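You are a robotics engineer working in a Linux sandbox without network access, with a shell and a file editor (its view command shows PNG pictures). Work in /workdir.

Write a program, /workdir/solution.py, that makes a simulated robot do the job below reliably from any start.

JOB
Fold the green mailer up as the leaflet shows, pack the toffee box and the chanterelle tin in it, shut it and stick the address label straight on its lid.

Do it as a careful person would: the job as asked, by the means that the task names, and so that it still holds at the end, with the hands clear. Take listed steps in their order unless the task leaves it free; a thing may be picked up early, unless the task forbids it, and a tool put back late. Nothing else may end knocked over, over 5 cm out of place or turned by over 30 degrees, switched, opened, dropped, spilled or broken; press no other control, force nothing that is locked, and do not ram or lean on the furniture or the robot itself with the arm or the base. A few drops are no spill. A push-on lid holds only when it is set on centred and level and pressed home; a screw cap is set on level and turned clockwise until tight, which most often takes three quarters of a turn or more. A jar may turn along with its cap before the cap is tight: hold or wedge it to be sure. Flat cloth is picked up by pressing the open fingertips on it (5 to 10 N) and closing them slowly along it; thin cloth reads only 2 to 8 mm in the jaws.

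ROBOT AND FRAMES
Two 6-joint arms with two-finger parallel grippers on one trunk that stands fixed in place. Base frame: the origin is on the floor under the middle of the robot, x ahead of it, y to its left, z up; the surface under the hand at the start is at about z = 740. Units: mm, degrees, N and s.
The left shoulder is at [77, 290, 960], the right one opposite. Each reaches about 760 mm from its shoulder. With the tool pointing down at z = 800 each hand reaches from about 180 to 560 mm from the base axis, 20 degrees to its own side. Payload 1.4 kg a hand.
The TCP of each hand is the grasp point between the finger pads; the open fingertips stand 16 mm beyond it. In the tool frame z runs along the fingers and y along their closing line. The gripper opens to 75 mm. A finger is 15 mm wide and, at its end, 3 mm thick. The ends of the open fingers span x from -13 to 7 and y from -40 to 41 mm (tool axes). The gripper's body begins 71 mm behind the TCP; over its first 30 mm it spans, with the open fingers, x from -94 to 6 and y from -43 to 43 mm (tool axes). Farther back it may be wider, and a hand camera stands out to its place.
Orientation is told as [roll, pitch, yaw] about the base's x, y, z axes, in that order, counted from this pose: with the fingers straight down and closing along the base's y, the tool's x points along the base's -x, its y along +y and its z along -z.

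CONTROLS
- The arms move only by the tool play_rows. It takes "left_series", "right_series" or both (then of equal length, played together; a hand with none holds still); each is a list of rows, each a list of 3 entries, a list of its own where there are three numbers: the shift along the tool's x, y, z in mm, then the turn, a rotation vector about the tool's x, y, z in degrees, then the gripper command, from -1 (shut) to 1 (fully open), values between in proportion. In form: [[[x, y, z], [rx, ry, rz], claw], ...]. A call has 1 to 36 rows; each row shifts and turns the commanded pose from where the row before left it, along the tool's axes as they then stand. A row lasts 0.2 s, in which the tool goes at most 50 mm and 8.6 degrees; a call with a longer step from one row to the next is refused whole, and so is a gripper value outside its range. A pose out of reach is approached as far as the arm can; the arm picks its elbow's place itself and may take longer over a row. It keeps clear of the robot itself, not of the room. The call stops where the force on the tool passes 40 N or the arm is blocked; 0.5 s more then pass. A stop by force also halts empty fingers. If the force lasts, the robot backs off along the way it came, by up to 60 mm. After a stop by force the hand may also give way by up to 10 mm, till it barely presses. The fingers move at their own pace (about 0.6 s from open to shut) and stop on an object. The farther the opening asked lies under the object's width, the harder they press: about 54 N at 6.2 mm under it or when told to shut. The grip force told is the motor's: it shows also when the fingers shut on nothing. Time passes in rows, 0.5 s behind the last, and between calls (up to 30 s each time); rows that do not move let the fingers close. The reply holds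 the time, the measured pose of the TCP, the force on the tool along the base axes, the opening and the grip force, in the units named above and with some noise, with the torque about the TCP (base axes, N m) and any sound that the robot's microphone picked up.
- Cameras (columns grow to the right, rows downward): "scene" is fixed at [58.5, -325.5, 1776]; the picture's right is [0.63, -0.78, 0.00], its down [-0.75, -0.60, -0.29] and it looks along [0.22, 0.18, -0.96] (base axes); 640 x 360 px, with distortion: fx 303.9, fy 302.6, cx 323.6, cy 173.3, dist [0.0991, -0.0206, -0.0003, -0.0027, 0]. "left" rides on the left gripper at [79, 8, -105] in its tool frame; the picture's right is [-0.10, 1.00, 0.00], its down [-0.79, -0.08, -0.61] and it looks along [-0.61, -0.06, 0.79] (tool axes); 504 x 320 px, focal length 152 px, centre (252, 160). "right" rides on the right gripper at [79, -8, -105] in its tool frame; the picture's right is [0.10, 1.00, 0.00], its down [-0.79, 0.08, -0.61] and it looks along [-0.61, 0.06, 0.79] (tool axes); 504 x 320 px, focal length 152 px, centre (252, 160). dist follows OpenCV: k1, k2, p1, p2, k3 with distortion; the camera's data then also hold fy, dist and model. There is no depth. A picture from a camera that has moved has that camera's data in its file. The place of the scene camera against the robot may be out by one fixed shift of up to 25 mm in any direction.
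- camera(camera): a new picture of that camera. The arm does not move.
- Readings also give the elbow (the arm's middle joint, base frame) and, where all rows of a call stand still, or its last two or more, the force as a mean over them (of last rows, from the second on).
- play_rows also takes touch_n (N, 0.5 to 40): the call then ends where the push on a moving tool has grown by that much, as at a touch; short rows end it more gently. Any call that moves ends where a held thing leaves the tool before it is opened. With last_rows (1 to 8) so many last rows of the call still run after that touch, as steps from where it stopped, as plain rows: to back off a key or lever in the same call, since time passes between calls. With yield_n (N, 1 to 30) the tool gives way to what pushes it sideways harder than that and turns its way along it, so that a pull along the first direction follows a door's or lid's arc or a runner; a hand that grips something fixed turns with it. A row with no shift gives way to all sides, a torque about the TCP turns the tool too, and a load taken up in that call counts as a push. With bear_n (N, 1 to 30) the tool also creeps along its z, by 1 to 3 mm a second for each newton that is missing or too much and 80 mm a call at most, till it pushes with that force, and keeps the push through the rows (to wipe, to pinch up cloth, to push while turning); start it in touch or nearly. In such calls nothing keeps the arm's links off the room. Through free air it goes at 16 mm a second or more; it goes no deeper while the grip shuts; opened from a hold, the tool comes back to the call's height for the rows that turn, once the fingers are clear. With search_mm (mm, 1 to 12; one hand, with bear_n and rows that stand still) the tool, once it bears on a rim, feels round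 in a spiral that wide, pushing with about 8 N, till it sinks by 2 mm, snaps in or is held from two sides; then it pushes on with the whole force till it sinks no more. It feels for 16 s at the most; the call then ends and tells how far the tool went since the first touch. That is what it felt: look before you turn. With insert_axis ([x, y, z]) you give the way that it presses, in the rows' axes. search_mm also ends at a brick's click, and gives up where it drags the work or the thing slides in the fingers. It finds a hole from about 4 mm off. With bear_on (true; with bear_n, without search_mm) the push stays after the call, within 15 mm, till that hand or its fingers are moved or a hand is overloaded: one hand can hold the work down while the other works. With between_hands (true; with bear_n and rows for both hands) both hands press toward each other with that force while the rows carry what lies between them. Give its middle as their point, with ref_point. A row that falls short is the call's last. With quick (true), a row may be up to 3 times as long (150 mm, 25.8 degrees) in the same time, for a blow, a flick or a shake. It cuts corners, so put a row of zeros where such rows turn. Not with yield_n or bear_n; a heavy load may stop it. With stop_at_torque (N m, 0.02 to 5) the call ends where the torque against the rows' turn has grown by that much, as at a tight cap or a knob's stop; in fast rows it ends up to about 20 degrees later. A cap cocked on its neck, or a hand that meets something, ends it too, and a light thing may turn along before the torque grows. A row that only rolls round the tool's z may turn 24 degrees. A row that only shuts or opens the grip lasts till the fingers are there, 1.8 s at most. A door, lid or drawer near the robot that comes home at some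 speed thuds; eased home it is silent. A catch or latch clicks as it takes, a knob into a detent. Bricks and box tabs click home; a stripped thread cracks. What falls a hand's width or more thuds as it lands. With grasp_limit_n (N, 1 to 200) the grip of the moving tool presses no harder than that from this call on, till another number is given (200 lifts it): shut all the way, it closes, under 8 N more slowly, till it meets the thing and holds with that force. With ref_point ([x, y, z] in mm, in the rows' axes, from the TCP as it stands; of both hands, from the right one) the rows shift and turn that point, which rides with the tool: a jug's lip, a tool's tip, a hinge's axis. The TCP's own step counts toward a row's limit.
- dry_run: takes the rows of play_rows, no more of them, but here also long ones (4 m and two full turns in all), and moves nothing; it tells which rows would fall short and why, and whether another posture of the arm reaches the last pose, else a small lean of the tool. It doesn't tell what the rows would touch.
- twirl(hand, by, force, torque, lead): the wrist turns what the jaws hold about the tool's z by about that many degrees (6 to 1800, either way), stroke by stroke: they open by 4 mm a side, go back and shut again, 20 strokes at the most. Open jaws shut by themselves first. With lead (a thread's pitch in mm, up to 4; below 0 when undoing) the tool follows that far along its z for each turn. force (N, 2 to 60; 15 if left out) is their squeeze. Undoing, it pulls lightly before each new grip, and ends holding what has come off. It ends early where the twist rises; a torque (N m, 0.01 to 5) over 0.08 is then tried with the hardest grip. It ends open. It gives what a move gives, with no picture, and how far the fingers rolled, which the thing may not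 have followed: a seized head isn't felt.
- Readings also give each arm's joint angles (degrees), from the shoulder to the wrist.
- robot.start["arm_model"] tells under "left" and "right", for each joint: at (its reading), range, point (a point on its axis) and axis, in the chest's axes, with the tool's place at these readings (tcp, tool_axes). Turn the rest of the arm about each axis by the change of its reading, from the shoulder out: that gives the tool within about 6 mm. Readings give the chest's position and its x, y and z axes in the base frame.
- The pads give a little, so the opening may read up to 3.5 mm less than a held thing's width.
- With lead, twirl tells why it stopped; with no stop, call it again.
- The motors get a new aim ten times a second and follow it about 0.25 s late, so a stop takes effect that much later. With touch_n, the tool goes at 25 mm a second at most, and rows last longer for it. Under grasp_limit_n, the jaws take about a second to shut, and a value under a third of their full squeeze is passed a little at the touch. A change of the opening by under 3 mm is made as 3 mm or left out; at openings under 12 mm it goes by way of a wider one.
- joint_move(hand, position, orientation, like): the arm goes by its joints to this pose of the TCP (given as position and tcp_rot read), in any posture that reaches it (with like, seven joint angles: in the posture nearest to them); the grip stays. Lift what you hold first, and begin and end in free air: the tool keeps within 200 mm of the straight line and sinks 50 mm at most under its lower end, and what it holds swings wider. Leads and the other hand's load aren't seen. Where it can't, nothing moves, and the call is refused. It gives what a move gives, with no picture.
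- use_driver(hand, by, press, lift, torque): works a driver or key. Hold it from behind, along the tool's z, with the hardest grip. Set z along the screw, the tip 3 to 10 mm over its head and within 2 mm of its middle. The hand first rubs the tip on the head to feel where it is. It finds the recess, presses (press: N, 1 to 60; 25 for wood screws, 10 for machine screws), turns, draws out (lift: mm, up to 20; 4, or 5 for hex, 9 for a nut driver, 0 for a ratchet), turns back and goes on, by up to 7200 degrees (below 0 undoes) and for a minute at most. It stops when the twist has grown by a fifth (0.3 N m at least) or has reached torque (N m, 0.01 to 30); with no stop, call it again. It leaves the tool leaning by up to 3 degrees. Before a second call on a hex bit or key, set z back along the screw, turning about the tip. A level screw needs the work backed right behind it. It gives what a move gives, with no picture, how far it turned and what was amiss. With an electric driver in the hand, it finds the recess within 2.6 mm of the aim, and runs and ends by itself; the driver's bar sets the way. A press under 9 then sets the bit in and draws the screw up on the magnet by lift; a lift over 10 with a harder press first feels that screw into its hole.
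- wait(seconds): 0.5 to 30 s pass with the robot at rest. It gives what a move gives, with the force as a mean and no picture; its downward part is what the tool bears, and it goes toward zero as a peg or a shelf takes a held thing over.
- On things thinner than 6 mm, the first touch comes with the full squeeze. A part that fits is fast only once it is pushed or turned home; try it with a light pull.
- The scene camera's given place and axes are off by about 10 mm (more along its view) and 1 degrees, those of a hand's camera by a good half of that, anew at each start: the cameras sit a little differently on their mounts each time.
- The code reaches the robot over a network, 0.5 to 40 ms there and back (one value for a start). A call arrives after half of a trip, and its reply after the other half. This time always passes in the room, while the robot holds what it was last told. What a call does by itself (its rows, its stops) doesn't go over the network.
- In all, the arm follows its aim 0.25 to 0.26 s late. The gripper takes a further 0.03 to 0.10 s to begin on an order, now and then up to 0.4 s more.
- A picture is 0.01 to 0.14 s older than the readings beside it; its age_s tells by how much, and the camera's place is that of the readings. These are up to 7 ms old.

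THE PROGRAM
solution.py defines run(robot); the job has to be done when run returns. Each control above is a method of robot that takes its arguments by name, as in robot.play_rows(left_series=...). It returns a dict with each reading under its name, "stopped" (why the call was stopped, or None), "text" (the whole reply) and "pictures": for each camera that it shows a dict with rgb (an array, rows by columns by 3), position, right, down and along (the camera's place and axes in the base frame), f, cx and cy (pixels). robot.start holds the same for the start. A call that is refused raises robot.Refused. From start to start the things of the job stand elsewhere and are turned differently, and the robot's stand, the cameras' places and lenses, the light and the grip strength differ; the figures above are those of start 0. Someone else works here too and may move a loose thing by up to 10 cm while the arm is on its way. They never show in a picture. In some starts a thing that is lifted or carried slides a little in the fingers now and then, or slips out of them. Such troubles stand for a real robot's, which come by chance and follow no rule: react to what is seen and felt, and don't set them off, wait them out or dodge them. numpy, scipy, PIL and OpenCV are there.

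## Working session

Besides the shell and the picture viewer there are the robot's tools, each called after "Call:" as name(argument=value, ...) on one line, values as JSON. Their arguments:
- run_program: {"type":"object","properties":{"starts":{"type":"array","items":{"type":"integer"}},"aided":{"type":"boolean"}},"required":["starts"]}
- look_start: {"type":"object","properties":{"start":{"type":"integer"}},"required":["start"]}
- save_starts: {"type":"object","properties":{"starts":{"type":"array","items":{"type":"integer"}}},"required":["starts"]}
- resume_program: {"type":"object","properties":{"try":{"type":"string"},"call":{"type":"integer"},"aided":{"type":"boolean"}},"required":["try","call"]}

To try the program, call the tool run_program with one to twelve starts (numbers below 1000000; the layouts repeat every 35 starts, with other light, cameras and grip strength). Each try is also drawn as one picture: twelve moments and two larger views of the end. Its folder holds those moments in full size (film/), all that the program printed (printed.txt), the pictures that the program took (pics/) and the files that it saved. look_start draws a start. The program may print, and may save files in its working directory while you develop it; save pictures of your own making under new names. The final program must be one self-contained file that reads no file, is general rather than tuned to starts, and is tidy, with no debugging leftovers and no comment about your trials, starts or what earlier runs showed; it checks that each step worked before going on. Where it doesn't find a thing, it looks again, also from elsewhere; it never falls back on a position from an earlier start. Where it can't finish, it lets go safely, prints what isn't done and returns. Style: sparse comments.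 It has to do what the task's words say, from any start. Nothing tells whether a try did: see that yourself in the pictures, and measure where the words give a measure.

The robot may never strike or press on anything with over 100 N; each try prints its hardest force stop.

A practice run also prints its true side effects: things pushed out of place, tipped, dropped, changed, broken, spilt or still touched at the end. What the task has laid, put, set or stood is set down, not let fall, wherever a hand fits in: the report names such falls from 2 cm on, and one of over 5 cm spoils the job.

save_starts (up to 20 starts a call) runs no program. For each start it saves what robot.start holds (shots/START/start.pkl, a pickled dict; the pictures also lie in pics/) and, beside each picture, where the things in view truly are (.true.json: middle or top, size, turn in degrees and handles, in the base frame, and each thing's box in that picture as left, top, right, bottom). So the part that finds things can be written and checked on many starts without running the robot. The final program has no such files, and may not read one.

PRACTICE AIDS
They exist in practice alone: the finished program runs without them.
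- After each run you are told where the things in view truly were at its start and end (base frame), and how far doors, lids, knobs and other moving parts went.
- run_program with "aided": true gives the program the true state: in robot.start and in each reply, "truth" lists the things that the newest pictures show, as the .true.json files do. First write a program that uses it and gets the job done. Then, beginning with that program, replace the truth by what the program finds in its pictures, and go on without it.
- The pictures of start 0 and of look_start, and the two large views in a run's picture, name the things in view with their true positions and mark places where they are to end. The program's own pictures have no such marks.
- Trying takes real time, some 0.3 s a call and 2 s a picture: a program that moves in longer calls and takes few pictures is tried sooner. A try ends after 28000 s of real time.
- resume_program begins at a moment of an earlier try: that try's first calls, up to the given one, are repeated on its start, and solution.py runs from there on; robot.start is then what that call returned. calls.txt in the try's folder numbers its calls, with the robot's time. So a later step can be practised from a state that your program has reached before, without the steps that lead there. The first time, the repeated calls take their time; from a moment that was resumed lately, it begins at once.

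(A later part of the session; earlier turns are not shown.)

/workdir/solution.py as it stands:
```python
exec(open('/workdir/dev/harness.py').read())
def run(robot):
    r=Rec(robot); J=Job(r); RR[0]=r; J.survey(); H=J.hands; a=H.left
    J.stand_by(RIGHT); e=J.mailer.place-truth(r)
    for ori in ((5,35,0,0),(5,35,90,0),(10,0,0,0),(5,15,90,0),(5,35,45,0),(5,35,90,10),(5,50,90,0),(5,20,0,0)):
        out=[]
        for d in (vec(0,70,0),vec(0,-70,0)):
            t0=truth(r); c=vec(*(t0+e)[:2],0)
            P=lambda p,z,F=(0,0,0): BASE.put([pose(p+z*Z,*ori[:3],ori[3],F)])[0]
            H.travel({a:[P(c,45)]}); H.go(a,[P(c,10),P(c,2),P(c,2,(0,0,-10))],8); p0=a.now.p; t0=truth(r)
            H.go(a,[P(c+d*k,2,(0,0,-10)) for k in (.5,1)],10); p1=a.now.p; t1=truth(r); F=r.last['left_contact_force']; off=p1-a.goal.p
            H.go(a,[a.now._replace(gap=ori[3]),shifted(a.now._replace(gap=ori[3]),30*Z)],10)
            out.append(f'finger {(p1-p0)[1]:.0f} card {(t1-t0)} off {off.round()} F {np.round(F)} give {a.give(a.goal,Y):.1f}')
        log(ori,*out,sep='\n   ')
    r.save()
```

```bash
cd /workdir; cat src/d_plan.py src/e_bench.py
```

```text
# ------------------------------------------------------- where to do the work

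def both_sides(**angles):
    return {f"{hand} {name.replace('_', ' ')}": angle for name, angle in angles.items() for hand in ("left", "right")}


WALLS_UP = {"front": 83, "back": 90, "lid": -35, "tuck": 10, **both_sides(front_ear=0, back_ear=-35)}
EARS_IN = {**WALLS_UP, **both_sides(front_ear=85, back_ear=85)}
LOCKED = both_sides(outer=90, ridge=90, inner=90)
TRAY = {**EARS_IN, **LOCKED, "front": 90, "back": 89}
SHUT = {**TRAY, **both_sides(wing=90), "lid": 90, "tuck": 90}

Stage = namedtuple("Stage", "strokes folds headings carrier")
FACING, ACROSS = range(-45, 46, 5), range(70, 111, 5)
NUDGING = Stage([FRONT_HOLD, FRONT_NUDGE], {}, ACROSS, None)
STAGES = {
    "front wall": Stage([FRONT_HOLD, FRONT_RAISE, LEFT_PINCH], {}, ACROSS, None),
    "back wall": Stage([TUCK_HOLD, TUCK_NUDGE, BACK_HOLD, BACK_RAISE, crease_back(160)], {"front": 83}, ACROSS, LEFT_PINCH),
    "right ears": Stage([fold_ear(RIGHT, 1, -40), fold_ear(RIGHT, -1), RIGHT_PINCH], WALLS_UP, FACING, LEFT_PINCH),
    "left side": Stage([fold_ear(LEFT, 1, -40), fold_ear(LEFT, -1), level_ear(80), slip_under(LEFT),
                        roll_wall(LEFT), SIDE_HOLD],
                       EARS_IN, FACING, RIGHT_PINCH),
    "right side": Stage([slip_under(RIGHT), roll_wall(RIGHT)],
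                        {**TRAY, "right outer": 0, "right ridge": 0, "right inner": 0}, FACING, SIDE_HOLD),
    "packing": Stage([lay_in(15, 3, 60), grab_lid(-30)], TRAY, FACING, SIDE_HOLD),
    "flaps": Stage([fold_tuck(), fold_wing(LEFT), fold_wing(RIGHT)], {**TRAY, "lid": LID_WORK}, FACING, grab_lid(-30)),
    "shutting": Stage([RIDGE_HOLD, tuck_in(0, 70), press_lid()], SHUT, FACING, fold_wing(LEFT)),
}


def labelling(yaw):
    return Stage([lay_label(yaw), BOX_HOLD, wipe(-24), wipe(24)], SHUT, FACING, None)


def stage_moves(stage):
    held = [(stage.carrier.side, stage.carrier.work[-1:] + stage.carrier.leave)] if stage.carrier else []
    return held + [(stroke.side, stroke.poses) for stroke in stage.strokes]


def placed(points, places):
    """Points of a frame on the table, for each of the frame's places (x, y, heading)."""
    return np.swapaxes(spins(places) @ points.T, 1, 2) + lifted(places[:, :2], TABLE)[:, None]


def spins(places):
    return Rotation.from_rotvec(places[:, 2:] * Z, degrees=True).as_matrix()


def box_distance(points, low, high):
    beyond = np.maximum(low - points, points - high)
    return norm(np.maximum(beyond, 0)) + np.minimum(beyond.max(-1), 0)


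def thinned(points, cell=14):
    return points[np.unique(np.round(points / cell), axis=0, return_index=True)[1]]


class Site:
    """Rates places for the mailer by the arms' reach and by the room left to all that stands around."""

    def __init__(self, arms, label, edges, blank):
        self.arms, self.label, self.edges = arms, label, edges
        # The leaflet stands at the back of the table, somewhere beyond the blank.
        self.far = max(600, card_points(blank, {})[:, 0].max() + 20, 800 - self.inland(400 * X))

    def inland(self, points):
        return -(points[..., :2] @ self.edges[:, :2].T + self.edges[:, 2]).max(-1)

    def room(self, points, feeder=True):
        rooms = [self.far - points[..., 0] + 0.25 * (points[..., 2] - TABLE), points[..., 0] - 70,
                 box_distance(points, (-200, -430, PLATFORM_BOTTOM), (PLATFORM_FRONT, 430, PLATFORM_TOP)) - 15]
        if feeder:
            local = self.label.local(points)
            rooms += [box_distance(local, (-35, -60, -200), (87, 60, 0)), box_distance(local, (-57, -38, -4), (0, 38, 4))]
        return np.min(rooms, axis=(0, -1))

    def reach(self, moves, places):
        margins = [self.arms[side].solve(placed(np.array([p.p for p in poses]), places),
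                                         spins(places)[:, None] @ np.array([p.R for p in poses]))[1].min(1)
                   for side, poses in moves]
        return np.min(margins, axis=0)

    @staticmethod
    def cloud(moves, folds):
        points = np.vstack([card_points(LOCAL, folds)] + [gripper_points(poses) for _, poses in moves])
        return thinned(points[(points[:, 2] < 125) | (points[:, 0] > 100)])

    def rate(self, moves, folds, places):
        score = 2 * np.minimum(self.reach(moves, places), 10) + np.minimum(self.inland(places) - 85, 0) / 2
        cloud = self.cloud(moves, folds)
        for part in np.array_split(np.arange(len(places)), len(places) // 100 + 1):
            score[part] += np.minimum(self.room(placed(cloud, places[part])), 20)
        return score

    def choose(self, stage, previous=None):
        moves = stage_moves(stage)
        places = grid(np.arange(350, 500, 12.0), np.arange(-200, 261, 15.0), stage.headings)
        liking = -np.abs(places - (385, -100, np.median(stage.headings))) @ (0.015, 0.012, 0.06)
        shortlist = np.argsort(-2 * np.minimum(self.reach(moves, places), 10) - liking)[:2500]
        places, score = places[shortlist], self.rate(moves, stage.folds, places[shortlist]) + liking[shortlist]
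        if stage.carrier:
            best = np.argsort(-score)[:150]
            places, carry = places[best], [(stage.carrier.side, stage.carrier.work[-1:])]
            way = [self.rate(carry, stage.folds, previous + (places - previous) * t) for t in (0.2, 0.4, 0.6, 0.8)]
            score = score[best] + np.min(way, axis=0)
        if previous is not None:
            score -= 0.02 * norm(places - previous)
        return places[score.argmax()]

    def route(self, start, goal, folds, goods=()):
        """Places from start to goal, turning about the blank's middle where there is room."""
        def middles(places, sign):
            return places + sign * (spins(places) @ (45 * X))

        rim, best = card_points(LOCAL, folds)[::2], (np.inf, None)
        spin = wrap(goal[2] - start[2])
        first, last = middles(np.array([start, goal]), 1)
        for heading in start[2] + spin, start[2] + spin - np.copysign(360, spin):
            end = vec(*last[:2], heading)
            vias = [[vec(x, y, start[2]), vec(x, y, heading)] for x, y in grid(range(320, 481, 15), range(-150, 281, 20))]
            for via in [[], *vias]:
                path = interpolated([first, *via, end])
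                points = placed(rim, middles(path, -1))
                rooms = np.min([self.room(points)] + [norm(points - good.origin).min(1) - 55 for good in goods], axis=0)
                cost = (20 * max(0, min(18, rooms[0], rooms[-1]) - rooms.min()) + np.maximum(18 - rooms, 0).mean()
                        + len(path) + 0.3 * points[..., 1].max() + np.maximum(150 - self.inland(path), 0).mean() / 2)
                best = min(best, (cost, middles(path, -1)), key=lambda option: option[0])
        return best[1]


# ------------------------------------------------ looking and getting about

SURVEY = [pose(*spec, gap=OPEN) for spec in (
    ((300, 140, 220), 0, 0, 0), ((290, 300, 190), -5, 0, 0), ((420, 360, 170), 0, 0, -30),
    ((470, 300, 160), 10, -15, 45), ((480, 230, 140), 25, 10, 100), ((420, 280, 130), 0, 48, 88),
    ((330, 220, 130), 5, 40, 20), ((420, 130, 140), 40, 10, 10), ((330, 170, 150), 0, 0, 45))]
WATCH = [((-70, 210, 170), 0, 10, 60), ((-110, 150, 210), 0, 0, 20), ((0, 250, 150), 0, 25, 85)]
HANGING = {LEFT: 25, RIGHT: 100}  # how far the goods and the label reach beyond the fingertips
SLIDING = 0.4  # friction of card on the table
FEEDER = block(np.linspace(-57, 87, 9), np.linspace(-60, 60, 7), [0, -25, -50])
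PRESS_POINTS = lifted([(250, 0), *((x, s * y) for s in (1, -1) for x, y in (
    (-35, 40), (-30, 125), (25, 125), (0, 190), (85, 70), (175, 60)))], 3)
FOLD_RANGES = {"front": range(0, 121, 8), "back": range(0, 121, 8), "lid": range(-56, 95, 7), "tuck": range(0, 150, 10),
               "ear": range(-70, 121, 10), "wing": range(0, 150, 10), "outer": range(0, 91, 10)}


def near(place, other, mm, deg):
    return norm(place[:2] - other[:2]) < mm and abs(wrap(place[2] - other[2])) < deg


def good_points(name, frame):
    length, width, height = GOODS[name]
    return frame.world(block(np.linspace(-0.5, 0.5, 7) * length, np.linspace(-0.5, 0.5, 4) * width, [height]))


class Bench:
    """Knows where things are and moves the hands among them."""

    def __init__(self, robot):
        self.hands = Hands(robot)
        self.arms = {arm.side: arm for arm in self.hands.arms}
        self.mailer = self.label = self.site = None
        self.folds, self.goods = {}, {}
        self.worked = []  # folds that have been worked on since they were last seen
        self.holds = {}  # side: the stroke by which that hand holds the mailer
        self.loads = {}  # side: the poses that would put back what that hand carries
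        self.handled = set()  # goods that have been picked up

    def tour(self, poses):
        views = []
        for p in poses:
            self.hands.travel({arm: BASE.put([p], arm.side) for arm in self.hands.arms})
            views += [View(self.hands, arm) for arm in self.hands.arms]
        return views

    def look(self, unsure=(), anywhere=False):
        """Measures the mailer from where the hands are. unsure: folds that may stand at any angle."""
        views = [View(self.hands, arm) for side, arm in self.arms.items() if side not in self.holds]

        def fit(place):
            place, folds, count, share = fit_card(views, place, self.folds)
            for name in unsure:
                folds[name] = scan_fold(views, Frame.on_table(*place), {name: 0, **folds}, name, FOLD_RANGES[name.split()[-1]])
            if unsure:
                place, folds, count, share = fit_card(views, place, folds)
            return share * (count > 20), Frame.on_table(*place), folds

        best = fit(self.mailer.place)
        for start in [self.mailer.place] + [None] * anywhere:
            if best[0] < 0.8:
                other = fit(find_card(views, self.folds, start))
                best = other if other[0] > best[0] + 0.03 else best
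        if best[0] > 0.6:
            self.mailer, self.folds = best[1:]
        return best[0] > 0.6

    def locate(self, *unsure):
        """Looks, and if need be looks again from elsewhere; False if the hands had to move for that."""
        unsure = [*self.worked, *unsure]
        at_once = self.look(unsure) or self.look_around(unsure)
        self.worked = []
        return at_once

    def look_around(self, unsure=()):
        for spot in WATCH:
            for side in set(self.arms) - set(self.holds):
                self.stand_by(side, spot)
            if self.look(unsure, anywhere=True):
                return False
        raise Setback("the mailer is not to be seen as it should be")

    def obstacles(self, side):
        return np.vstack([gripper_points([self.arms[-side].now]), self.label.world(FEEDER),
                          card_points(self.mailer, self.folds), card_points(self.mailer, self.folds, rim=False),
                          *(good_points(*good) for good in self.goods.items())])

    def fly(self, side, goal):
        """Takes a hand through the air to a pose, by a way that passes everything."""
        arm, points = self.arms[side], self.obstacles(side)
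        start = arm.now._replace(gap=arm.goal.gap)
        goal = goal._replace(gap=0) if side in self.loads else goal
        below = HANGING[side] * (side in self.loads)

        def room(p):
            corners = gripper_points([p])
            return min(clearance(p, points), corners[:, 2].min() - TABLE, self.site.room(corners, feeder=False) + 10)

        def raised(p, height, back=0):
            p = shifted(p, -back * p.R[:, 2])
            return arm.eased([shifted(p, Z * max(0, TABLE + height - p.p[2]))])[0]

        aside = self.watch_pose(side, WATCH[0])._replace(gap=start.gap)
        ways = [[goal]] + [[raised(start, height, back), *via, raised(goal, height, back), goal]
                           for via in ([], [aside]) for back in (0, 70) for height in (110, 170, 260)]
        needed, rated = min(20 + below, room(start), room(goal)) - 4, []
        for way in ways:
            rated.append(min(map(room, arm.sweep([start, *way]))))
            if rated[-1] >= needed:
                break
        if arm.margin([goal]) < 0 or not self.hands.travel({arm: ways[np.argmax(rated)]}):
            raise Setback(f"the {arm.name} hand did not get to its place")

    def watch_pose(self, side, spot, beyond=20):
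        (dx, dy, z), *angles = spot
        x, y, _ = self.mailer.origin
        at = np.clip(x + dx, 270, 430), max(side * y + dy, beyond), z
        return self.arms[side].eased(BASE.put([pose(at, *angles, gap=OPEN)], side))[0]

    def stand_by(self, side, spot=WATCH[0]):
        self.fly(side, self.watch_pose(side, spot))

    def make_way(self, side, points):
        """Takes a hand aside if it is idle and near these points."""
        hand = gripper_points([self.arms[side].now])
        if side not in {*self.holds, *self.loads} and cKDTree(points[:, :2]).query(hand[:, :2])[0].min() < 55:
            self.fly(side, self.watch_pose(side, WATCH[0], max(20, (side * points[:, 1]).max() + 160)))

    def approach(self, stroke):
        """Hovers for a stroke till the mailer is seen from there where it was expected."""
        poor_view = False
        for _ in range(4):
            expected = self.mailer.place
            self.make_way(-stroke.side, gripper_points(self.mailer.put(stroke.poses)))
            self.fly(stroke.side, self.mailer.put(stroke.hover)[0])
            if not self.look() and not poor_view:
                self.look_around()
                poor_view = near(self.mailer.place, expected, 20, 8)
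            elif near(self.mailer.place, expected, 20, 8):
                return
        raise Setback("the mailer does not stay in place")

    def play(self, stroke, *parts, frame=None):
        arm = self.arms[stroke.side]
        if not self.hands.go(arm, (frame or self.mailer).put(sum(parts, [])), stroke.step):
            raise Setback(f"the {arm.name} hand was stopped")

    def drive(self, stroke, most):
        arm = self.arms[stroke.side]
        if not self.hands.drive(arm, self.mailer.put(stroke.work), stroke.step, most):
            raise Setback(f"the {arm.name} hand was stopped")

    def perform(self, stroke, seconds):
        self.approach(stroke)
        self.play(stroke, stroke.hover, stroke.enter, stroke.work)
        self.hands.wait(seconds)
        self.play(stroke, stroke.leave)

    def hold(self, stroke, thickness=None):
        if self.holds.get(stroke.side) is stroke:
            return
        self.release(stroke.side)
        self.approach(stroke)
        self.play(stroke, stroke.hover, stroke.enter, stroke.work)
        self.holds[stroke.side] = stroke
        if thickness and not thickness[0] < self.arms[stroke.side].gap < thickness[1]:
            raise Setback("the jaws missed the card")

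    def release(self, side):
        if side in self.holds:
            stroke = self.holds.pop(side)
            self.play(stroke, stroke.leave)

    def carry(self, side, place):
        """Slides the mailer over the table in the hand that pinches it."""
        if near(self.mailer.place, place, 8, 3):
            return
        held, start = self.holds[side].work[-1], self.mailer.place
        way = interpolated([start, vec(*place[:2], start[2] + wrap(place[2] - start[2]))], (15, 15, 5))
        poses = [Frame.on_table(*p).put([held._replace(force=-3 * Z)])[0] for p in way[1:]]
        card = placed(card_points(LOCAL, self.folds), way).reshape(-1, 3)
        self.make_way(-side, np.vstack([gripper_points(poses), card[card[:, 2] > self.arms[-side].now.p[2] - 30]]))
        self.mailer = Frame.on_table(*place)
        if not self.hands.go(self.arms[side], poses + self.mailer.put([held])):
            self.mailer = Frame.on_table(*way[np.argmin(norm([p.p - self.arms[side].now.p for p in poses]))])
            raise Setback("the mailer could not be moved on")

    def on_blank(self, side, point, places, height=0, down=0):
        """A fingertip on a point of the blank, at each of these places of it; leaning, it presses softly."""
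        tips = (placed(point[None], places)[:, 0] + (height - TABLE) * Z) * (1, side, 1)
        ways = np.diff(tips, axis=0, prepend=tips[:1])
        poses = [pose(p, np.interp(p[0], [220, 360], [-25, 5]), 35, force=down * (SLIDING * way / (norm(way) + 1) - Z))
                 for p, way in zip(tips, ways)]
        return [self.arms[side].eased([p])[0] for p in BASE.put(poses, side)]

    def press_points(self, leg):
        """The best two points to drag the blank by along this leg, and how well they will do."""
        def rate(side, point):
            way = self.on_blank(side, point, places)
            return min(2 * self.arms[side].margin(way), self.site.room(gripper_points(way)),
                       self.site.inland(np.array([p.p for p in way])).min() - 25, 15)

        places = leg[np.linspace(0, len(leg) - 1, 5).astype(int)]
        left, right = (np.array([rate(side, point) for point in PRESS_POINTS]) for side in (LEFT, RIGHT))
        ys = placed(PRESS_POINTS, places)[..., 1]
        abreast, apart = (ys[:, :, None] - ys[:, None]).min(0), norm(PRESS_POINTS[:, None] - PRESS_POINTS)
        score = np.minimum(np.minimum.outer(left, right), np.minimum(abreast - 100, (apart - 170) / 4)) + apart / 100
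        a, b = np.unravel_index(score.argmax(), score.shape)
        return score.max(), {LEFT: PRESS_POINTS[a], RIGHT: PRESS_POINTS[b]}

    def drag(self, place):
        """Slides the flat blank under two fingertips, leg by leg."""
        def tips(side, places, *how):
            return self.on_blank(side, points[side], places, *how)

        def together(step, *parts):
            paths = {arm: sum((tips(side, *part) for part in parts), []) for side, arm in self.arms.items()}
            if not self.hands.go_both(paths, step):
                raise Setback("the blank could not be moved")

        for _ in range(8):
            if near(self.mailer.place, place, 14, 5):
                return
            route = self.site.route(self.mailer.place, place, self.folds, self.goods.values())
            spun = np.abs(route[:, 2] - route[0, 2])
            legs = [route[spun <= most] for most in (105, 85, 65, 45, 20)]
            options = [(*self.press_points(leg), leg) for leg in {len(leg): leg for leg in legs}.values()]
            _, points, leg = max(options, key=lambda option: min(option[0], 8) + abs(option[2][-1, 2] - route[0, 2]) / 20)
            for side in sorted(self.arms, key=lambda side: side * (self.arms[side].now.p - tips(side, leg)[0].p)[1]):
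                self.fly(side, tips(side, leg[:1], 70)[0])
            if not (self.locate() and near(self.mailer.place, leg[0], 15, 6)):
                continue
            leg[0] += (*(self.mailer.place - leg[0])[:2], wrap(self.mailer.heading - leg[0, 2]))
            together(8, (leg[:1], 12), (leg[:1], 0), (leg[:1], 0, 8))
            self.mailer = Frame.on_table(*leg[len(leg) // 2])
            together(15, (leg, 0, 8))
            self.mailer = Frame.on_table(*leg[-1])
            together(12, (leg[-1:], 0, 4), (leg[-1:], 0), (leg[-1:], 8), (leg[-1:], 70))
            self.locate()
        raise Setback("the blank does not get to its place")

    def shove(self, place):
        """Slides the shut box between two fingertips."""
        def tips(side, places, *how):
            return [self.arms[side].eased(Frame.on_table(*p).put([beside_box(*how)], side))[0] for p in places]

        def together(*legs):
            paths = {arm: sum((tips(side, *leg) for leg in legs), []) for side, arm in self.arms.items()}
            if not self.hands.go_both(paths, 10):
                raise Setback("the box could not be moved")

        for side in self.arms:
            self.fly(side, tips(side, [self.mailer.place], 25, 110)[0])
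        self.locate()
        way = interpolated([self.mailer.place, place], (15, 15, 5))
        together((way[:1], 25, 110), (way[:1], 15, 25), (way[:1], 0, 25, 2), (way, 0, 25, 5))
        together((way[-1:], 0, 25), (way[-1:], 15, 25), (way[-1:], 25, 110))
        self.mailer = Frame.on_table(*place)
        self.locate()

    def withdraw(self):
        """Lets go of the mailer, puts back what is carried and takes both hands clear."""
        for side, arm in self.arms.items():
            if side in self.loads:
                continue
            here = arm.now._replace(gap=min(arm.gap + 25, OPEN) if arm.gap > 1 else 0)
            self.hands.go(arm, [here])
            self.hands.go(arm, arm.eased([shifted(here, 15 * Z - 60 * here.R[:, 2])]))
        self.holds = {}
        for side, poses in list(self.loads.items()):
            self.fly(side, poses[0])
            self.hands.go(self.arms[side], poses, 10)
            del self.loads[side]
        for side in self.arms:
            self.stand_by(side)
```

```bash
cd /workdir; cat src/f_job.py; cat dev/harness.py
```

```text
# ----------------------------------------------------------------- the job

ATTEMPTS = 5
HAND = {LEFT: "left", RIGHT: "right"}
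ONE_PLY, TWO_PLY = (0.8, 6), (4, 14)
SPOTS = lifted(grid(np.arange(180, 620, 15), np.arange(60, 780, 15)), TABLE)


def expect(condition, trouble):
    if not condition:
        raise Setback(trouble)


class Job(Bench):
    crease_depth = 162

    def steps(self):
        return [("find the mailer, the goods and the label", self.survey),
                ("make room for folding", self.make_room),
                ("raise the front wall", self.raise_front),
                ("raise the back wall", self.raise_back),
                ("fold the right ears in", lambda: self.fold_ears(RIGHT)),
                ("fold the left ears in", lambda: self.fold_ears(LEFT)),
                ("fold the left side wall", lambda: self.fold_side(LEFT)),
                ("fold the right side wall", lambda: self.fold_side(RIGHT)),
                *((f"pack the {name}", lambda name=name: self.pack(name)) for name in GOODS),
                ("fold the lid's flaps", self.fold_flaps),
                ("shut the lid", self.shut),
                ("stick the label on", self.stick_label),
                ("rub the label down", self.rub_label)]

    def attempt(self, step):
        for again in range(ATTEMPTS):
            try:
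                if again and self.site:
                    self.withdraw()
                    self.locate()
                step()
                return True
            except Setback as trouble:
                print(f"Setback: {trouble}.")
        return False

    def survey(self):
        views = self.tour(SURVEY)
        place, share = calibrate(self.hands.arms, views, find_card(views[:4], {}))
        expect(share > 0.7, "the flat mailer was not found")
        self.mailer = Frame.on_table(*place)
        self.label = find_label(views[1:8:2]) or find_label(views[1::2])
        self.goods = {name: find_good(views, name) for name in GOODS}
        expect(self.label and all(self.goods.values()), "the label or one of the goods was not found")
        site = Site(self.arms, self.label, table_edges(views), self.mailer)
        self.places, place = {}, None
        for name, stage in STAGES.items():
            self.places[name] = place = site.choose(stage, place)
        self.places["nudging"] = site.choose(NUDGING, self.places["front wall"])
        self.site = site

    # The goods

    def see_good(self, name):
        """Finds one of the goods anew with the left hand's camera."""
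        arm = self.arms[LEFT]
        found = find_good([View(self.hands, arm)], name)
        for spot in [] if found else [self.above(self.goods[name].origin - 60 * X, 170), *BASE.put(SURVEY[1:5])]:
            self.fly(LEFT, spot)
            found = find_good([View(self.hands, arm)], name)
            if found:
                break
        expect(found, f"the {name} is not to be seen")
        moved = norm(found.origin - self.goods[name].origin)
        self.goods[name] = found
        return moved < 20

    def above(self, point, height, down=0):
        return self.arms[LEFT].eased(BASE.put([pose((*point[:2], height), force=(0, 0, -down))]))[0]

    def grasp(self, name):
        """The frame and tilt to take one of the goods by, or None if it lies out of reach."""
        arm, box, options = self.arms[LEFT], Frame.on_table(*self.places["packing"]), []
        around = np.vstack([good_points(*good) for good in self.goods.items() if good[0] != name] + [BASE.origin])
        for frame in (self.goods[name].sub(deg=deg) for deg in (90, -90)):
            for tilt in range(0, 41, 5):
                poses = frame.put(pick_up(tilt, OPEN).poses)
                margin = min(arm.margin(poses + box.put(lay_in(tilt, 3, OPEN).poses)),
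                             self.site.room(gripper_points(poses)), *(clearance(p, around) for p in poses))
                options.append((min(margin, 12) - abs(tilt - 15) / 20, frame, tilt))
        score, *best = max(options, key=lambda option: option[0])
        return best if score > 3 else None

    def parking(self, name, busy):
        """The best spot to slide one of the goods to, and how bad it is."""
        here, spots = self.goods[name].origin, SPOTS[:, :2]
        others = [good_points(*good) for good in self.goods.items() if good[0] != name]
        in_way = cKDTree(np.vstack(others + [card_points(self.mailer, self.folds)])[:, :2])
        ways = here[:2] + (spots - here[:2]) * np.linspace(0, 1, 12)[:, None, None]
        passing = in_way.query(ways)[0]
        reach = norm(spots - self.arms[LEFT].base[:2])
        lack = [90 - busy.query(spots)[0], 5 * (60 - self.site.inland(spots)), 90 - passing[-1],
                (min(60, passing[0, 0]) - passing.min(0)) / 2, reach - 420, 250 - reach]
        cost = 10 * np.maximum(lack, 0).sum(0) + norm(spots - here[:2])
        return cost.min(), SPOTS[cost.argmin()]

    def slide(self, name, spot):
        arm, height = self.arms[LEFT], GOODS[name][2]
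        self.make_way(RIGHT, gripper_points([self.above(p, height) for p in (self.goods[name].origin, spot)]))
        self.fly(LEFT, self.above(self.goods[name].origin, 95))
        if self.see_good(name):
            way = np.linspace(self.goods[name].origin, spot, 8)
            self.hands.go(arm, [self.above(way[0], height + 15), self.above(way[0], height, 12)], 8)
            self.hands.go(arm, [self.above(p, height, 12) for p in way], 12)
            self.hands.go(arm, [self.above(spot, height, 5), self.above(spot, height), self.above(spot, height + 10),
                                self.above(spot, 110)])
            self.goods[name] = Frame(spot, self.goods[name].R)
            self.see_good(name)

    def arrange(self, points):
        """Slides the goods clear of these points and to where they can be taken."""
        busy = cKDTree(points[:, :2])
        for _ in range(6):
            moves = [(*self.parking(name, busy), name) for name, frame in self.goods.items()
                     if busy.query(good_points(name, frame)[:, :2])[0].min() < 18 or not self.grasp(name)]
            if not moves:
                return
            _, spot, name = min(moves, key=lambda move: move[0])
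            if norm(spot - self.goods[name].origin) < 20:
                return
            self.slide(name, spot)

    def make_room(self):
        route = self.site.route(self.mailer.place, self.places["nudging"], {})
        points = [placed(card_points(LOCAL, {}), route).reshape(-1, 3)]
        for name in list(STAGES)[:6]:
            cloud = self.site.cloud(stage_moves(STAGES[name]), STAGES[name].folds)
            points.append(placed(cloud[cloud[:, 2] < 35], self.places[name][None])[0])
        self.arrange(thinned(np.vstack(points)))

    def take_good(self, name):
        """Grips one of the goods and lifts it; gives the hand's tilt."""
        arm, width = self.arms[LEFT], GOODS[name][1]
        for _ in range(4):
            if not self.grasp(name):
                self.arrange(card_points(self.mailer, self.folds))
            expect(self.grasp(name), f"the {name} is out of reach")
            frame, tilt = self.grasp(name)
            hover = frame.put(pick_up(tilt, OPEN).hover)
            self.make_way(RIGHT, gripper_points(hover))
            self.fly(LEFT, hover[0])
            if self.see_good(name) and self.grasp(name) and abs(wrap(self.grasp(name)[0].heading - frame.heading)) < 25:
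                break
        else:
            raise Setback(f"the {name} does not stay in place")
        frame, pick = self.grasp(name)[0], pick_up(tilt, OPEN)
        self.play(pick, pick.hover, pick.enter, frame=frame)
        self.hands.grip(arm, 0, grasp_limit_n=20)
        self.hands.wait(1)
        expect(abs(arm.gap - width + 1.5) < 5, f"the jaws missed the {name}")
        self.loads[LEFT] = frame.put(pick.leave + pick.work + pick.enter[::-1] + pick.hover)
        self.handled.add(name)
        self.play(pick, pick.leave, frame=frame)
        return tilt

    def in_box(self, name):
        length, width, _ = GOODS[name]
        self.fly(LEFT, self.mailer.put([pose((-5, 0, 100), 0, 15, 90, width + 10)])[0])
        view = View(self.hands, self.arms[LEFT])
        inside = self.mailer.world(block(np.arange(-48, 49, 4), np.arange(-80, 81, 4), [30]))
        return 16 * view.sample(coloured(view, name), view.pixels(inside), 0).sum() > 0.12 * length * width

    def pack(self, name):
        arm, width = self.arms[LEFT], GOODS[name][1]
        height = 3 + sum(size[2] for other, size in GOODS.items() if other not in self.goods)

        def check_grip():
            if arm.gap < width - 8:
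                del self.loads[LEFT]
                raise Setback(f"the {name} slipped out")

        if LEFT in self.holds or not near(self.mailer.place, self.places["packing"], 25, 8):
            self.take_to("packing", TWO_PLY)
            self.release(LEFT)
        if not (name in self.handled and self.in_box(name)):
            lay = lay_in(self.take_good(name), height, width + 10)
            check_grip()
            self.approach(lay)
            check_grip()
            self.play(lay, lay.hover, lay.enter)
            check_grip()
            self.play(lay, lay.work)
            del self.loads[LEFT]
            self.hands.grip(arm, width + 10, grasp_limit_n=200)
            self.play(lay, lay.leave)
            expect(self.in_box(name), f"the {name} does not lie in the box")
        del self.goods[name]

    # The mailer

    def take_to(self, stage, thickness):
        carrier = STAGES[stage].carrier
        self.release(-carrier.side)
        self.hold(carrier, thickness)
        self.folds["front"] = 90
        self.carry(carrier.side, self.places[stage])

    def lift_flap(self, stroke):
        """Feels for the table beside a flap, then nudges it till the fingertip stays on its edge all the way up."""
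        arm, offset = self.arms[stroke.side], 0
        for _ in range(4):
            self.approach(stroke)
            self.play(stroke, stroke.hover, stroke.enter, frame=self.mailer.sub(offset * Z))
            offset = np.clip(arm.now.p[2] - TABLE + 0.5, -12, 5)
            self.play(stroke, stroke.work, frame=self.mailer.sub(offset * Z))
            if abs(self.mailer.local(arm.now.p)[0]) > abs(stroke.work[-1].p[0]) - 7:
                self.hands.wait(3)
                return self.play(stroke, stroke.leave)
            self.play(stroke, stroke.hover)
        raise Setback("the flap does not come up from the table")

    def raise_front(self):
        if self.folds.get("front", 0) > 75:
            return
        if self.folds.get("front", 0) < 15:
            self.drag(self.places["nudging"])
            self.hold(FRONT_HOLD)
            self.lift_flap(FRONT_NUDGE)
            self.folds["front"] = 8
        if not near(self.places["nudging"], self.places["front wall"], 8, 3):
            self.release(LEFT)
            self.drag(self.places["front wall"])
        self.hold(FRONT_HOLD)
        self.worked = ["front"]
        self.perform(FRONT_RAISE, 8)
        self.folds["front"] = WALLS_UP["front"]
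        self.release(LEFT)
        self.stand_by(LEFT)
        self.locate()
        expect(self.folds["front"] > 75, "the front wall did not stay up")

    def raise_back(self):
        if not near(self.mailer.place, self.places["back wall"], 25, 8):
            self.take_to("back wall", ONE_PLY)
            self.release(LEFT)
        self.worked = ["back", "lid", "left back ear", "right back ear"]
        if self.folds.get("back", 0) < 25:
            self.hold(TUCK_HOLD)
            self.lift_flap(TUCK_NUDGE)
            self.folds["tuck"] = 8
        self.hold(BACK_HOLD)
        self.approach(BACK_RAISE)
        self.play(BACK_RAISE, BACK_RAISE.poses)
        self.folds = {**WALLS_UP, "front": self.folds["front"]}
        crease = crease_back(self.crease_depth)
        self.drive(crease, 10)
        self.hands.wait(10)
        self.play(crease, crease.leave)
        self.release(RIGHT)
        self.stand_by(RIGHT)
        self.locate()
        self.crease_depth += np.clip(1.5 * (92 - self.folds["back"]), 0, 10) * (self.folds["back"] > 70)
        expect(self.folds["back"] > 86, "the back wall did not stay upright")

    def fold_ears(self, side):
        self.take_to("right ears" if side == RIGHT else "left side", ONE_PLY)
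        for end, name in ((1, f"{HAND[side]} back ear"), (-1, f"{HAND[side]} front ear")):
            for _ in range(3):
                if self.folds[name] < 60:
                    self.worked = [name]
                    self.perform(fold_ear(side, end, min(self.folds[name], WALLS_UP[name])), 6)
                    self.folds[name] = EARS_IN[name]
                    self.locate()
            expect(self.folds[name] > 60, f"the {name} did not stay in")

    def fold_side(self, side):
        self.take_to(f"{HAND[side]} side", ONE_PLY if side == LEFT else TWO_PLY)
        arm, holder = self.arms[side], self.arms[-side]
        under, roll, ridge = slip_under(side), roll_wall(side), press_ridge(side)
        if self.folds["back"] < 88 and side == LEFT:
            self.perform(level_ear(self.folds["back"]), 2)
            self.folds["back"] = TRAY["back"]
        self.approach(under)
        held, edge = holder.goal, self.mailer.world((0, -side * HALF_WIDTH, 0))
        tip = turn(self.mailer.R[:, 0], side * 5)
        self.hands.go(holder, [Pose(edge + tip @ (held.p - edge), tip @ held.R, 0, 2 * Z)], 5)
        self.play(under, under.hover, under.enter)
        self.hands.go(holder, [held], 5)
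        self.hands.heard = ""
        self.play(roll, roll.enter)
        self.play(roll, roll.work)
        self.hands.wait(1)
        self.hands.go(holder, [held], 5)
        self.play(roll, roll.leave)
        self.folds.update({name: TRAY[name] for name in TRAY if name.startswith((HAND[side], "front", "back"))})
        self.play(ridge, ridge.poses)
        expect("click" in self.hands.heard, "the wall's tabs did not click home")

    @property
    def lid_angle(self):
        return self.folds["back"] - 90 + self.folds["lid"]

    def fold_flaps(self):
        self.stand_by(LEFT)
        self.locate("lid")
        self.hold(grab_lid(self.lid_angle), ONE_PLY)
        self.folds["lid"] = LID_WORK
        self.carry(RIGHT, self.places["flaps"])
        self.perform(fold_tuck(), 6)
        self.folds["tuck"] = 75
        for side in LEFT, RIGHT:
            self.hold(fold_wing(side))
            self.folds[f"{HAND[side]} wing"] = 170
            self.hands.wait(3)
        self.release(RIGHT)
        self.folds["right wing"] = 100
        self.carry(LEFT, self.places["shutting"])
        self.release(LEFT)
        self.folds.update({"left wing": 100, "lid": -5})
        self.stand_by(LEFT)
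        self.locate("lid", "tuck", "left wing", "right wing")

    def place_box(self, stage):
        """Shoves the box to a better place for this stage, if it stands badly."""
        moves = stage_moves(stage._replace(carrier=None))
        for _ in range(3):
            here = self.site.rate(moves, stage.folds, self.mailer.place[None])[0]
            if here > 30:
                return
            place = self.site.choose(stage._replace(carrier=None), self.mailer.place)
            if self.site.rate(moves, stage.folds, place[None])[0] < here + 8:
                return
            self.release(LEFT)
            self.shove(place)

    def see_lid(self):
        self.locate("lid", "tuck")

    def shut(self):
        self.see_lid()
        self.place_box(STAGES["shutting"])
        self.hold(RIDGE_HOLD)
        press = press_lid()
        if self.lid_angle < 68:
            self.approach(tuck_in(self.lid_angle, 70))
            tuck = tuck_in(self.lid_angle, 70)
            self.play(tuck, tuck.hover, tuck.enter)
            self.drive(tuck, 4)
        else:
            self.approach(press)
            self.play(press, press.hover, press.enter)
        self.play(press, press.work)
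        self.hands.wait(15)
        self.play(press, press.leave)
        self.folds = dict(SHUT)
        self.release(LEFT)
        self.stand_by(RIGHT)
        self.see_lid()
        expect(self.lid_angle > 82 and self.folds["tuck"] > 75, "the lid did not stay shut")
        self.folds = dict(SHUT)

    # The label

    def see_label(self):
        """Finds the label anew with the right hand's camera."""
        found = find_label([View(self.hands, self.arms[RIGHT])])
        for spot in [] if found else BASE.put(SURVEY[1:5], RIGHT):
            self.fly(RIGHT, spot)
            found = find_label([View(self.hands, self.arms[RIGHT])])
            if found:
                break
        expect(found, "the label is not to be seen on its feeder")
        stayed = near(found.place, self.label.place, 15, 8)
        self.label = self.site.label = found
        return stayed

    def peeling(self):
        """The pitch and yaw of the hand that best reach the label."""
        def rate(way):
            poses = self.label.put(peel(*way).poses)
            margin = min(self.arms[RIGHT].margin(poses[:-1]), self.site.room(gripper_points(poses), feeder=False))
            return min(margin, 10) - abs(way[0] - 25) / 10 + way[1] / 60
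        return max(((pitch, yaw) for pitch in range(0, 46, 5) for yaw in (90, -90)), key=rate)

    def take_label(self):
        """Peels the label off its feeder while the left hand holds the box; gives the yaw of the grip."""
        arm = self.arms[RIGHT]
        for _ in range(4):
            pitch, yaw = self.peeling()
            self.place_box(labelling(yaw))
            self.hold(BOX_HOLD)
            stroke = peel(pitch, yaw)
            self.fly(RIGHT, self.label.put(stroke.hover)[0])
            if self.see_label():
                break
        self.play(stroke, stroke.hover, stroke.enter, stroke.work, frame=self.label)
        self.hands.wait(1)
        self.hands.go(arm, self.label.put(stroke.leave[:2]) + arm.eased(self.label.put(stroke.leave[2:])), 8)
        expect(View(self.hands, arm).whiteness(self.label) < 0.5, "the label stayed on its feeder")
        self.loads[RIGHT] = self.label.sub(-LABEL_PLACE).put(lay_label(yaw).poses)
        return yaw

    def stick_label(self):
        lay = lay_label(self.take_label())
        expect(self.hands.travel({self.arms[RIGHT]: self.mailer.put(lay.hover)}), "the label could not be carried over")
        self.look()
        self.play(lay, lay.hover, lay.enter)
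        del self.loads[RIGHT]
        self.play(lay, lay.work)
        self.play(lay, lay.leave)

    def rub_label(self):
        self.stand_by(RIGHT)
        self.locate()
        expect(View(self.hands, self.arms[RIGHT]).whiteness(self.mailer.sub(LABEL_PLACE)) > 0.5, "the label is not on the lid")
        self.release(LEFT)
        self.fly(LEFT, self.mailer.put(wipe(0).hover)[0])
        for stroke in wipe(0), wipe(-24), wipe(24):
            self.play(stroke, stroke.poses)
        self.stand_by(LEFT)
        self.see_lid()
        expect(self.lid_angle > 82, "the lid has come open")


def run(robot):
    job = Job(robot)
    steps = job.steps()
    while steps and job.attempt(steps[0][1]):
        steps.pop(0)
    if job.site:
        job.attempt(job.withdraw)
    print("Not done: " + "; ".join(what for what, _ in steps) + "." if steps else "Done.")
# dev solution: exec'd from solution.py. Pickles the Job after each step so that resume_program can go on from there.
import sys,importlib,numpy as np
sys.path.insert(0,'/workdir'); sys.dont_write_bytecode=True
import main; importlib.reload(main)
exec(open('/workdir/dev/hooks.py').read())
from main import *
LOG=open('log.txt','w')
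def log(*a): print(*a,file=LOG,flush=True)
def short(n): return ''.join(w[0] for w in n.split()) if ' ' in n else n[:2]
TN={'front':'front wall','back':'back wall','lid':'lid','tuck':'tuck flap'}
for h in('left','right'): TN.update({f'{h} front ear':f'{h} front ear',f'{h} back ear':f'{h} back ear',f'{h} wing':f'{h} lid wing',f'{h} outer':f'{h} outer wall',f'{h} ridge':f'{h} wall top',f'{h} inner':f'{h} inner wall'})
def truth(r):
    m=r.truth.get('green mailer'); return np.array([*m['centre'][:2],wrap(m['yaw']+90)]) if m else np.zeros(3)
def tfolds(r): return ' '.join(f"{short(k)}{r.truth[v]['now']:.0f}" for k,v in TN.items() if v in r.truth and abs(r.truth[v]['now'])>1)
_fit=main.fit_card; FIT=[]
VIEWS=[]
def fit_card2(*a):
    o=_fit(*a); FIT.append(o); VIEWS[:]=a[0]; return o
main.fit_card=fit_card2
_look=Bench.look
def look(s,scans=(),anywhere=False):
    FIT.clear(); t0=time.time(); before=s.mailer.place; f0=dict(s.folds); ok=_look(s,scans,anywhere); r=s.hands.robot; e=s.mailer.place-truth(r); e[2]=wrap(e[2]); d=s.mailer.place-before; d[2]=wrap(d[2])
    log(f' [{r.n}] look',ok,s.mailer.place.round(),'d',d.round(),'err',e.round(),[(int(f[2]),round(float(f[3]),2)) for f in FIT],
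        ' '.join(f"{short(k)}{v:.0f}/{r.truth.get(TN[k],{}).get('now',np.nan):.0f}" for k,v in s.folds.items() if k.split()[-1] not in('ridge','inner')))
    pickle.dump(dict(views=[(v.arm,v.joints,v.rgb.astype(np.uint8),v.hidden,v.table,v.focal,v.centre) for v in VIEWS],before=before,f0=f0,place=s.mailer.place,folds=s.folds,scans=scans,truth=r.truth),open(f'look{r.n}.pk','wb'))
    return ok
Bench.look=look
_play=Hands.play
def play(s,paths,**k):
    ok=_play(s,paths,**k); r=s.robot
    for a in paths:
        if np.linalg.norm(a.goal.force)>0 or not ok:
            log(f' [{r.n}]',a.name[0],'' if ok else 'FAILED','off',(a.now.p-a.goal.p).round(1),'F',a.goal.force.round(),'felt',np.round(r.last.get(a.name+'_contact_force',[0])),'gap',a.gap)
    return ok
Hands.play=play
def labinfo(r):
    t=r.truth['address label']; M=Frame.on_table(*truth(r)); return f"label {M.local(t['centre']).round()} {wrap(t['yaw']+90-M.heading)} {t['foot_top_z']} lid {r.truth['lid']['now']}"
def goodsinfo(r):
    M=Frame.on_table(*truth(r)); return ' '.join(f"{n[:3]}{M.local(r.truth[n]['centre']).round()}{wrap(r.truth[n]['yaw']-M.heading):.0f}" for n in GOODS if n in r.truth)
def mprint(*a): log('!!',f'[{RR[0].n}]',*a)
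main.print=mprint; RR=[None]
_sg=Job.see_good
def see_good(s,name):
    o=_sg(s,name); r=s.hands.robot; t=r.truth[name]; log(f' [{r.n}] good',name[:3],o,s.goods[name].place.round(),'err',(s.goods[name].origin[:2]-t['centre'][:2]).round(),round((s.goods[name].heading-t['yaw']+90)%180-90)); return o
Job.see_good=see_good
_sl=Job.see_label
def see_label(s):
    o=_sl(s); r=s.hands.robot; t=r.truth['address label']; log(f' [{r.n}] label',o,s.label.place.round(),'err',(s.label.origin[:2]-t['centre'][:2]).round(),round(wrap(s.label.heading-t['yaw']-90),1),s.peeling()); return o
Job.see_label=see_label
_w=View.whiteness
def whiteness(s,l): o=_w(s,l); log('  whiteness',round(o,2)); return o
View.whiteness=whiteness
def dev(robot,last=99,state=None):
    if state:
        d=sorted(glob.glob(f'/workdir/runs/{state[0]:03d}_*'+(f'start{state[2]}' if len(state)>2 else '')))[0]
        job,n,tr=pickle.load(open(f'{d}/step{state[1]}.pk','rb')); r=Rec(robot,n); r.truth={**tr,**r.truth}; job.hands.robot=r; first=state[1]+1
        for a in job.hands.arms: a.table=getattr(a,'table',np.array([215,196,166.] if a.side>0 else [175,163,137.]))
        if not hasattr(job.site,'edges'): job.site.edges=np.array([[-1,0,255.],[0,1,-430]])
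        for side,k in job.holds.items():
            for v in vars(main).values():
                if isinstance(v,Stroke) and v.side==k.side and len(v.poses)==len(k.poses) and np.allclose([p.p for p in v.poses],[p.p for p in k.poses]): job.holds[side]=v
    else: r=Rec(robot); job=Job(r); first=0
    RR[0]=r
    if not hasattr(job,'worked'): job.worked=[]
    if 'walls' in getattr(job,'places',{}): job.places['nudging']=job.places['front wall']=job.places['back wall']=job.places['walls']
    try:
        for i,(what,step) in list(enumerate(job.steps()))[first:last+1]:
            t0=time.time(); log('==',i,what); ok=job.attempt(step)
            log('##',i,'ok' if ok else 'FAIL',f'@{r.n} {time.time()-t0:.0f}s',truth(r),tfolds(r) if i>1 else '',labinfo(r) if i>11 else '',goodsinfo(r) if i in(8,9) else '')
            if not ok or i==min(last,len(job.steps())-1): print(i,'ok' if ok else 'FAIL',r.n,labinfo(r) if i>11 else '')
            if i==0 and ok: log({k:v.round() for k,v in job.places.items()},'label',job.label.place,{k:v.place for k,v in job.goods.items()},'err',job.mailer.place-truth(r))
            if not ok: break
            job.hands.robot=None; pickle.dump((job,r.n,r.truth),open(f'step{i}.pk','wb')); job.hands.robot=r
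        else:
            if last==99: job.attempt(job.withdraw)
    finally: r.save()
def auto(robot,last=99,states=()):
    """fresh start, or resume: picks the saved step (run,step,start) whose hands stand where the robot's do"""
    if 'arm_model' in robot.start and not states: return dev(robot,last)
    best=(1e9,None)
    for st in states:
        d=sorted(glob.glob(f'/workdir/runs/{st[0]:03d}_*start{st[2]}'))[0]; job=pickle.load(open(f'{d}/step{st[1]}.pk','rb'))[0]
        best=min(best,(sum(norm(a.reading[0]-a.reading[1]@TIP-robot.start[a.name+'_position']) for a in job.hands.arms),st))
    log('resume match',best)
    dev(robot,last,best[1] if best[0]<6 else None)
```

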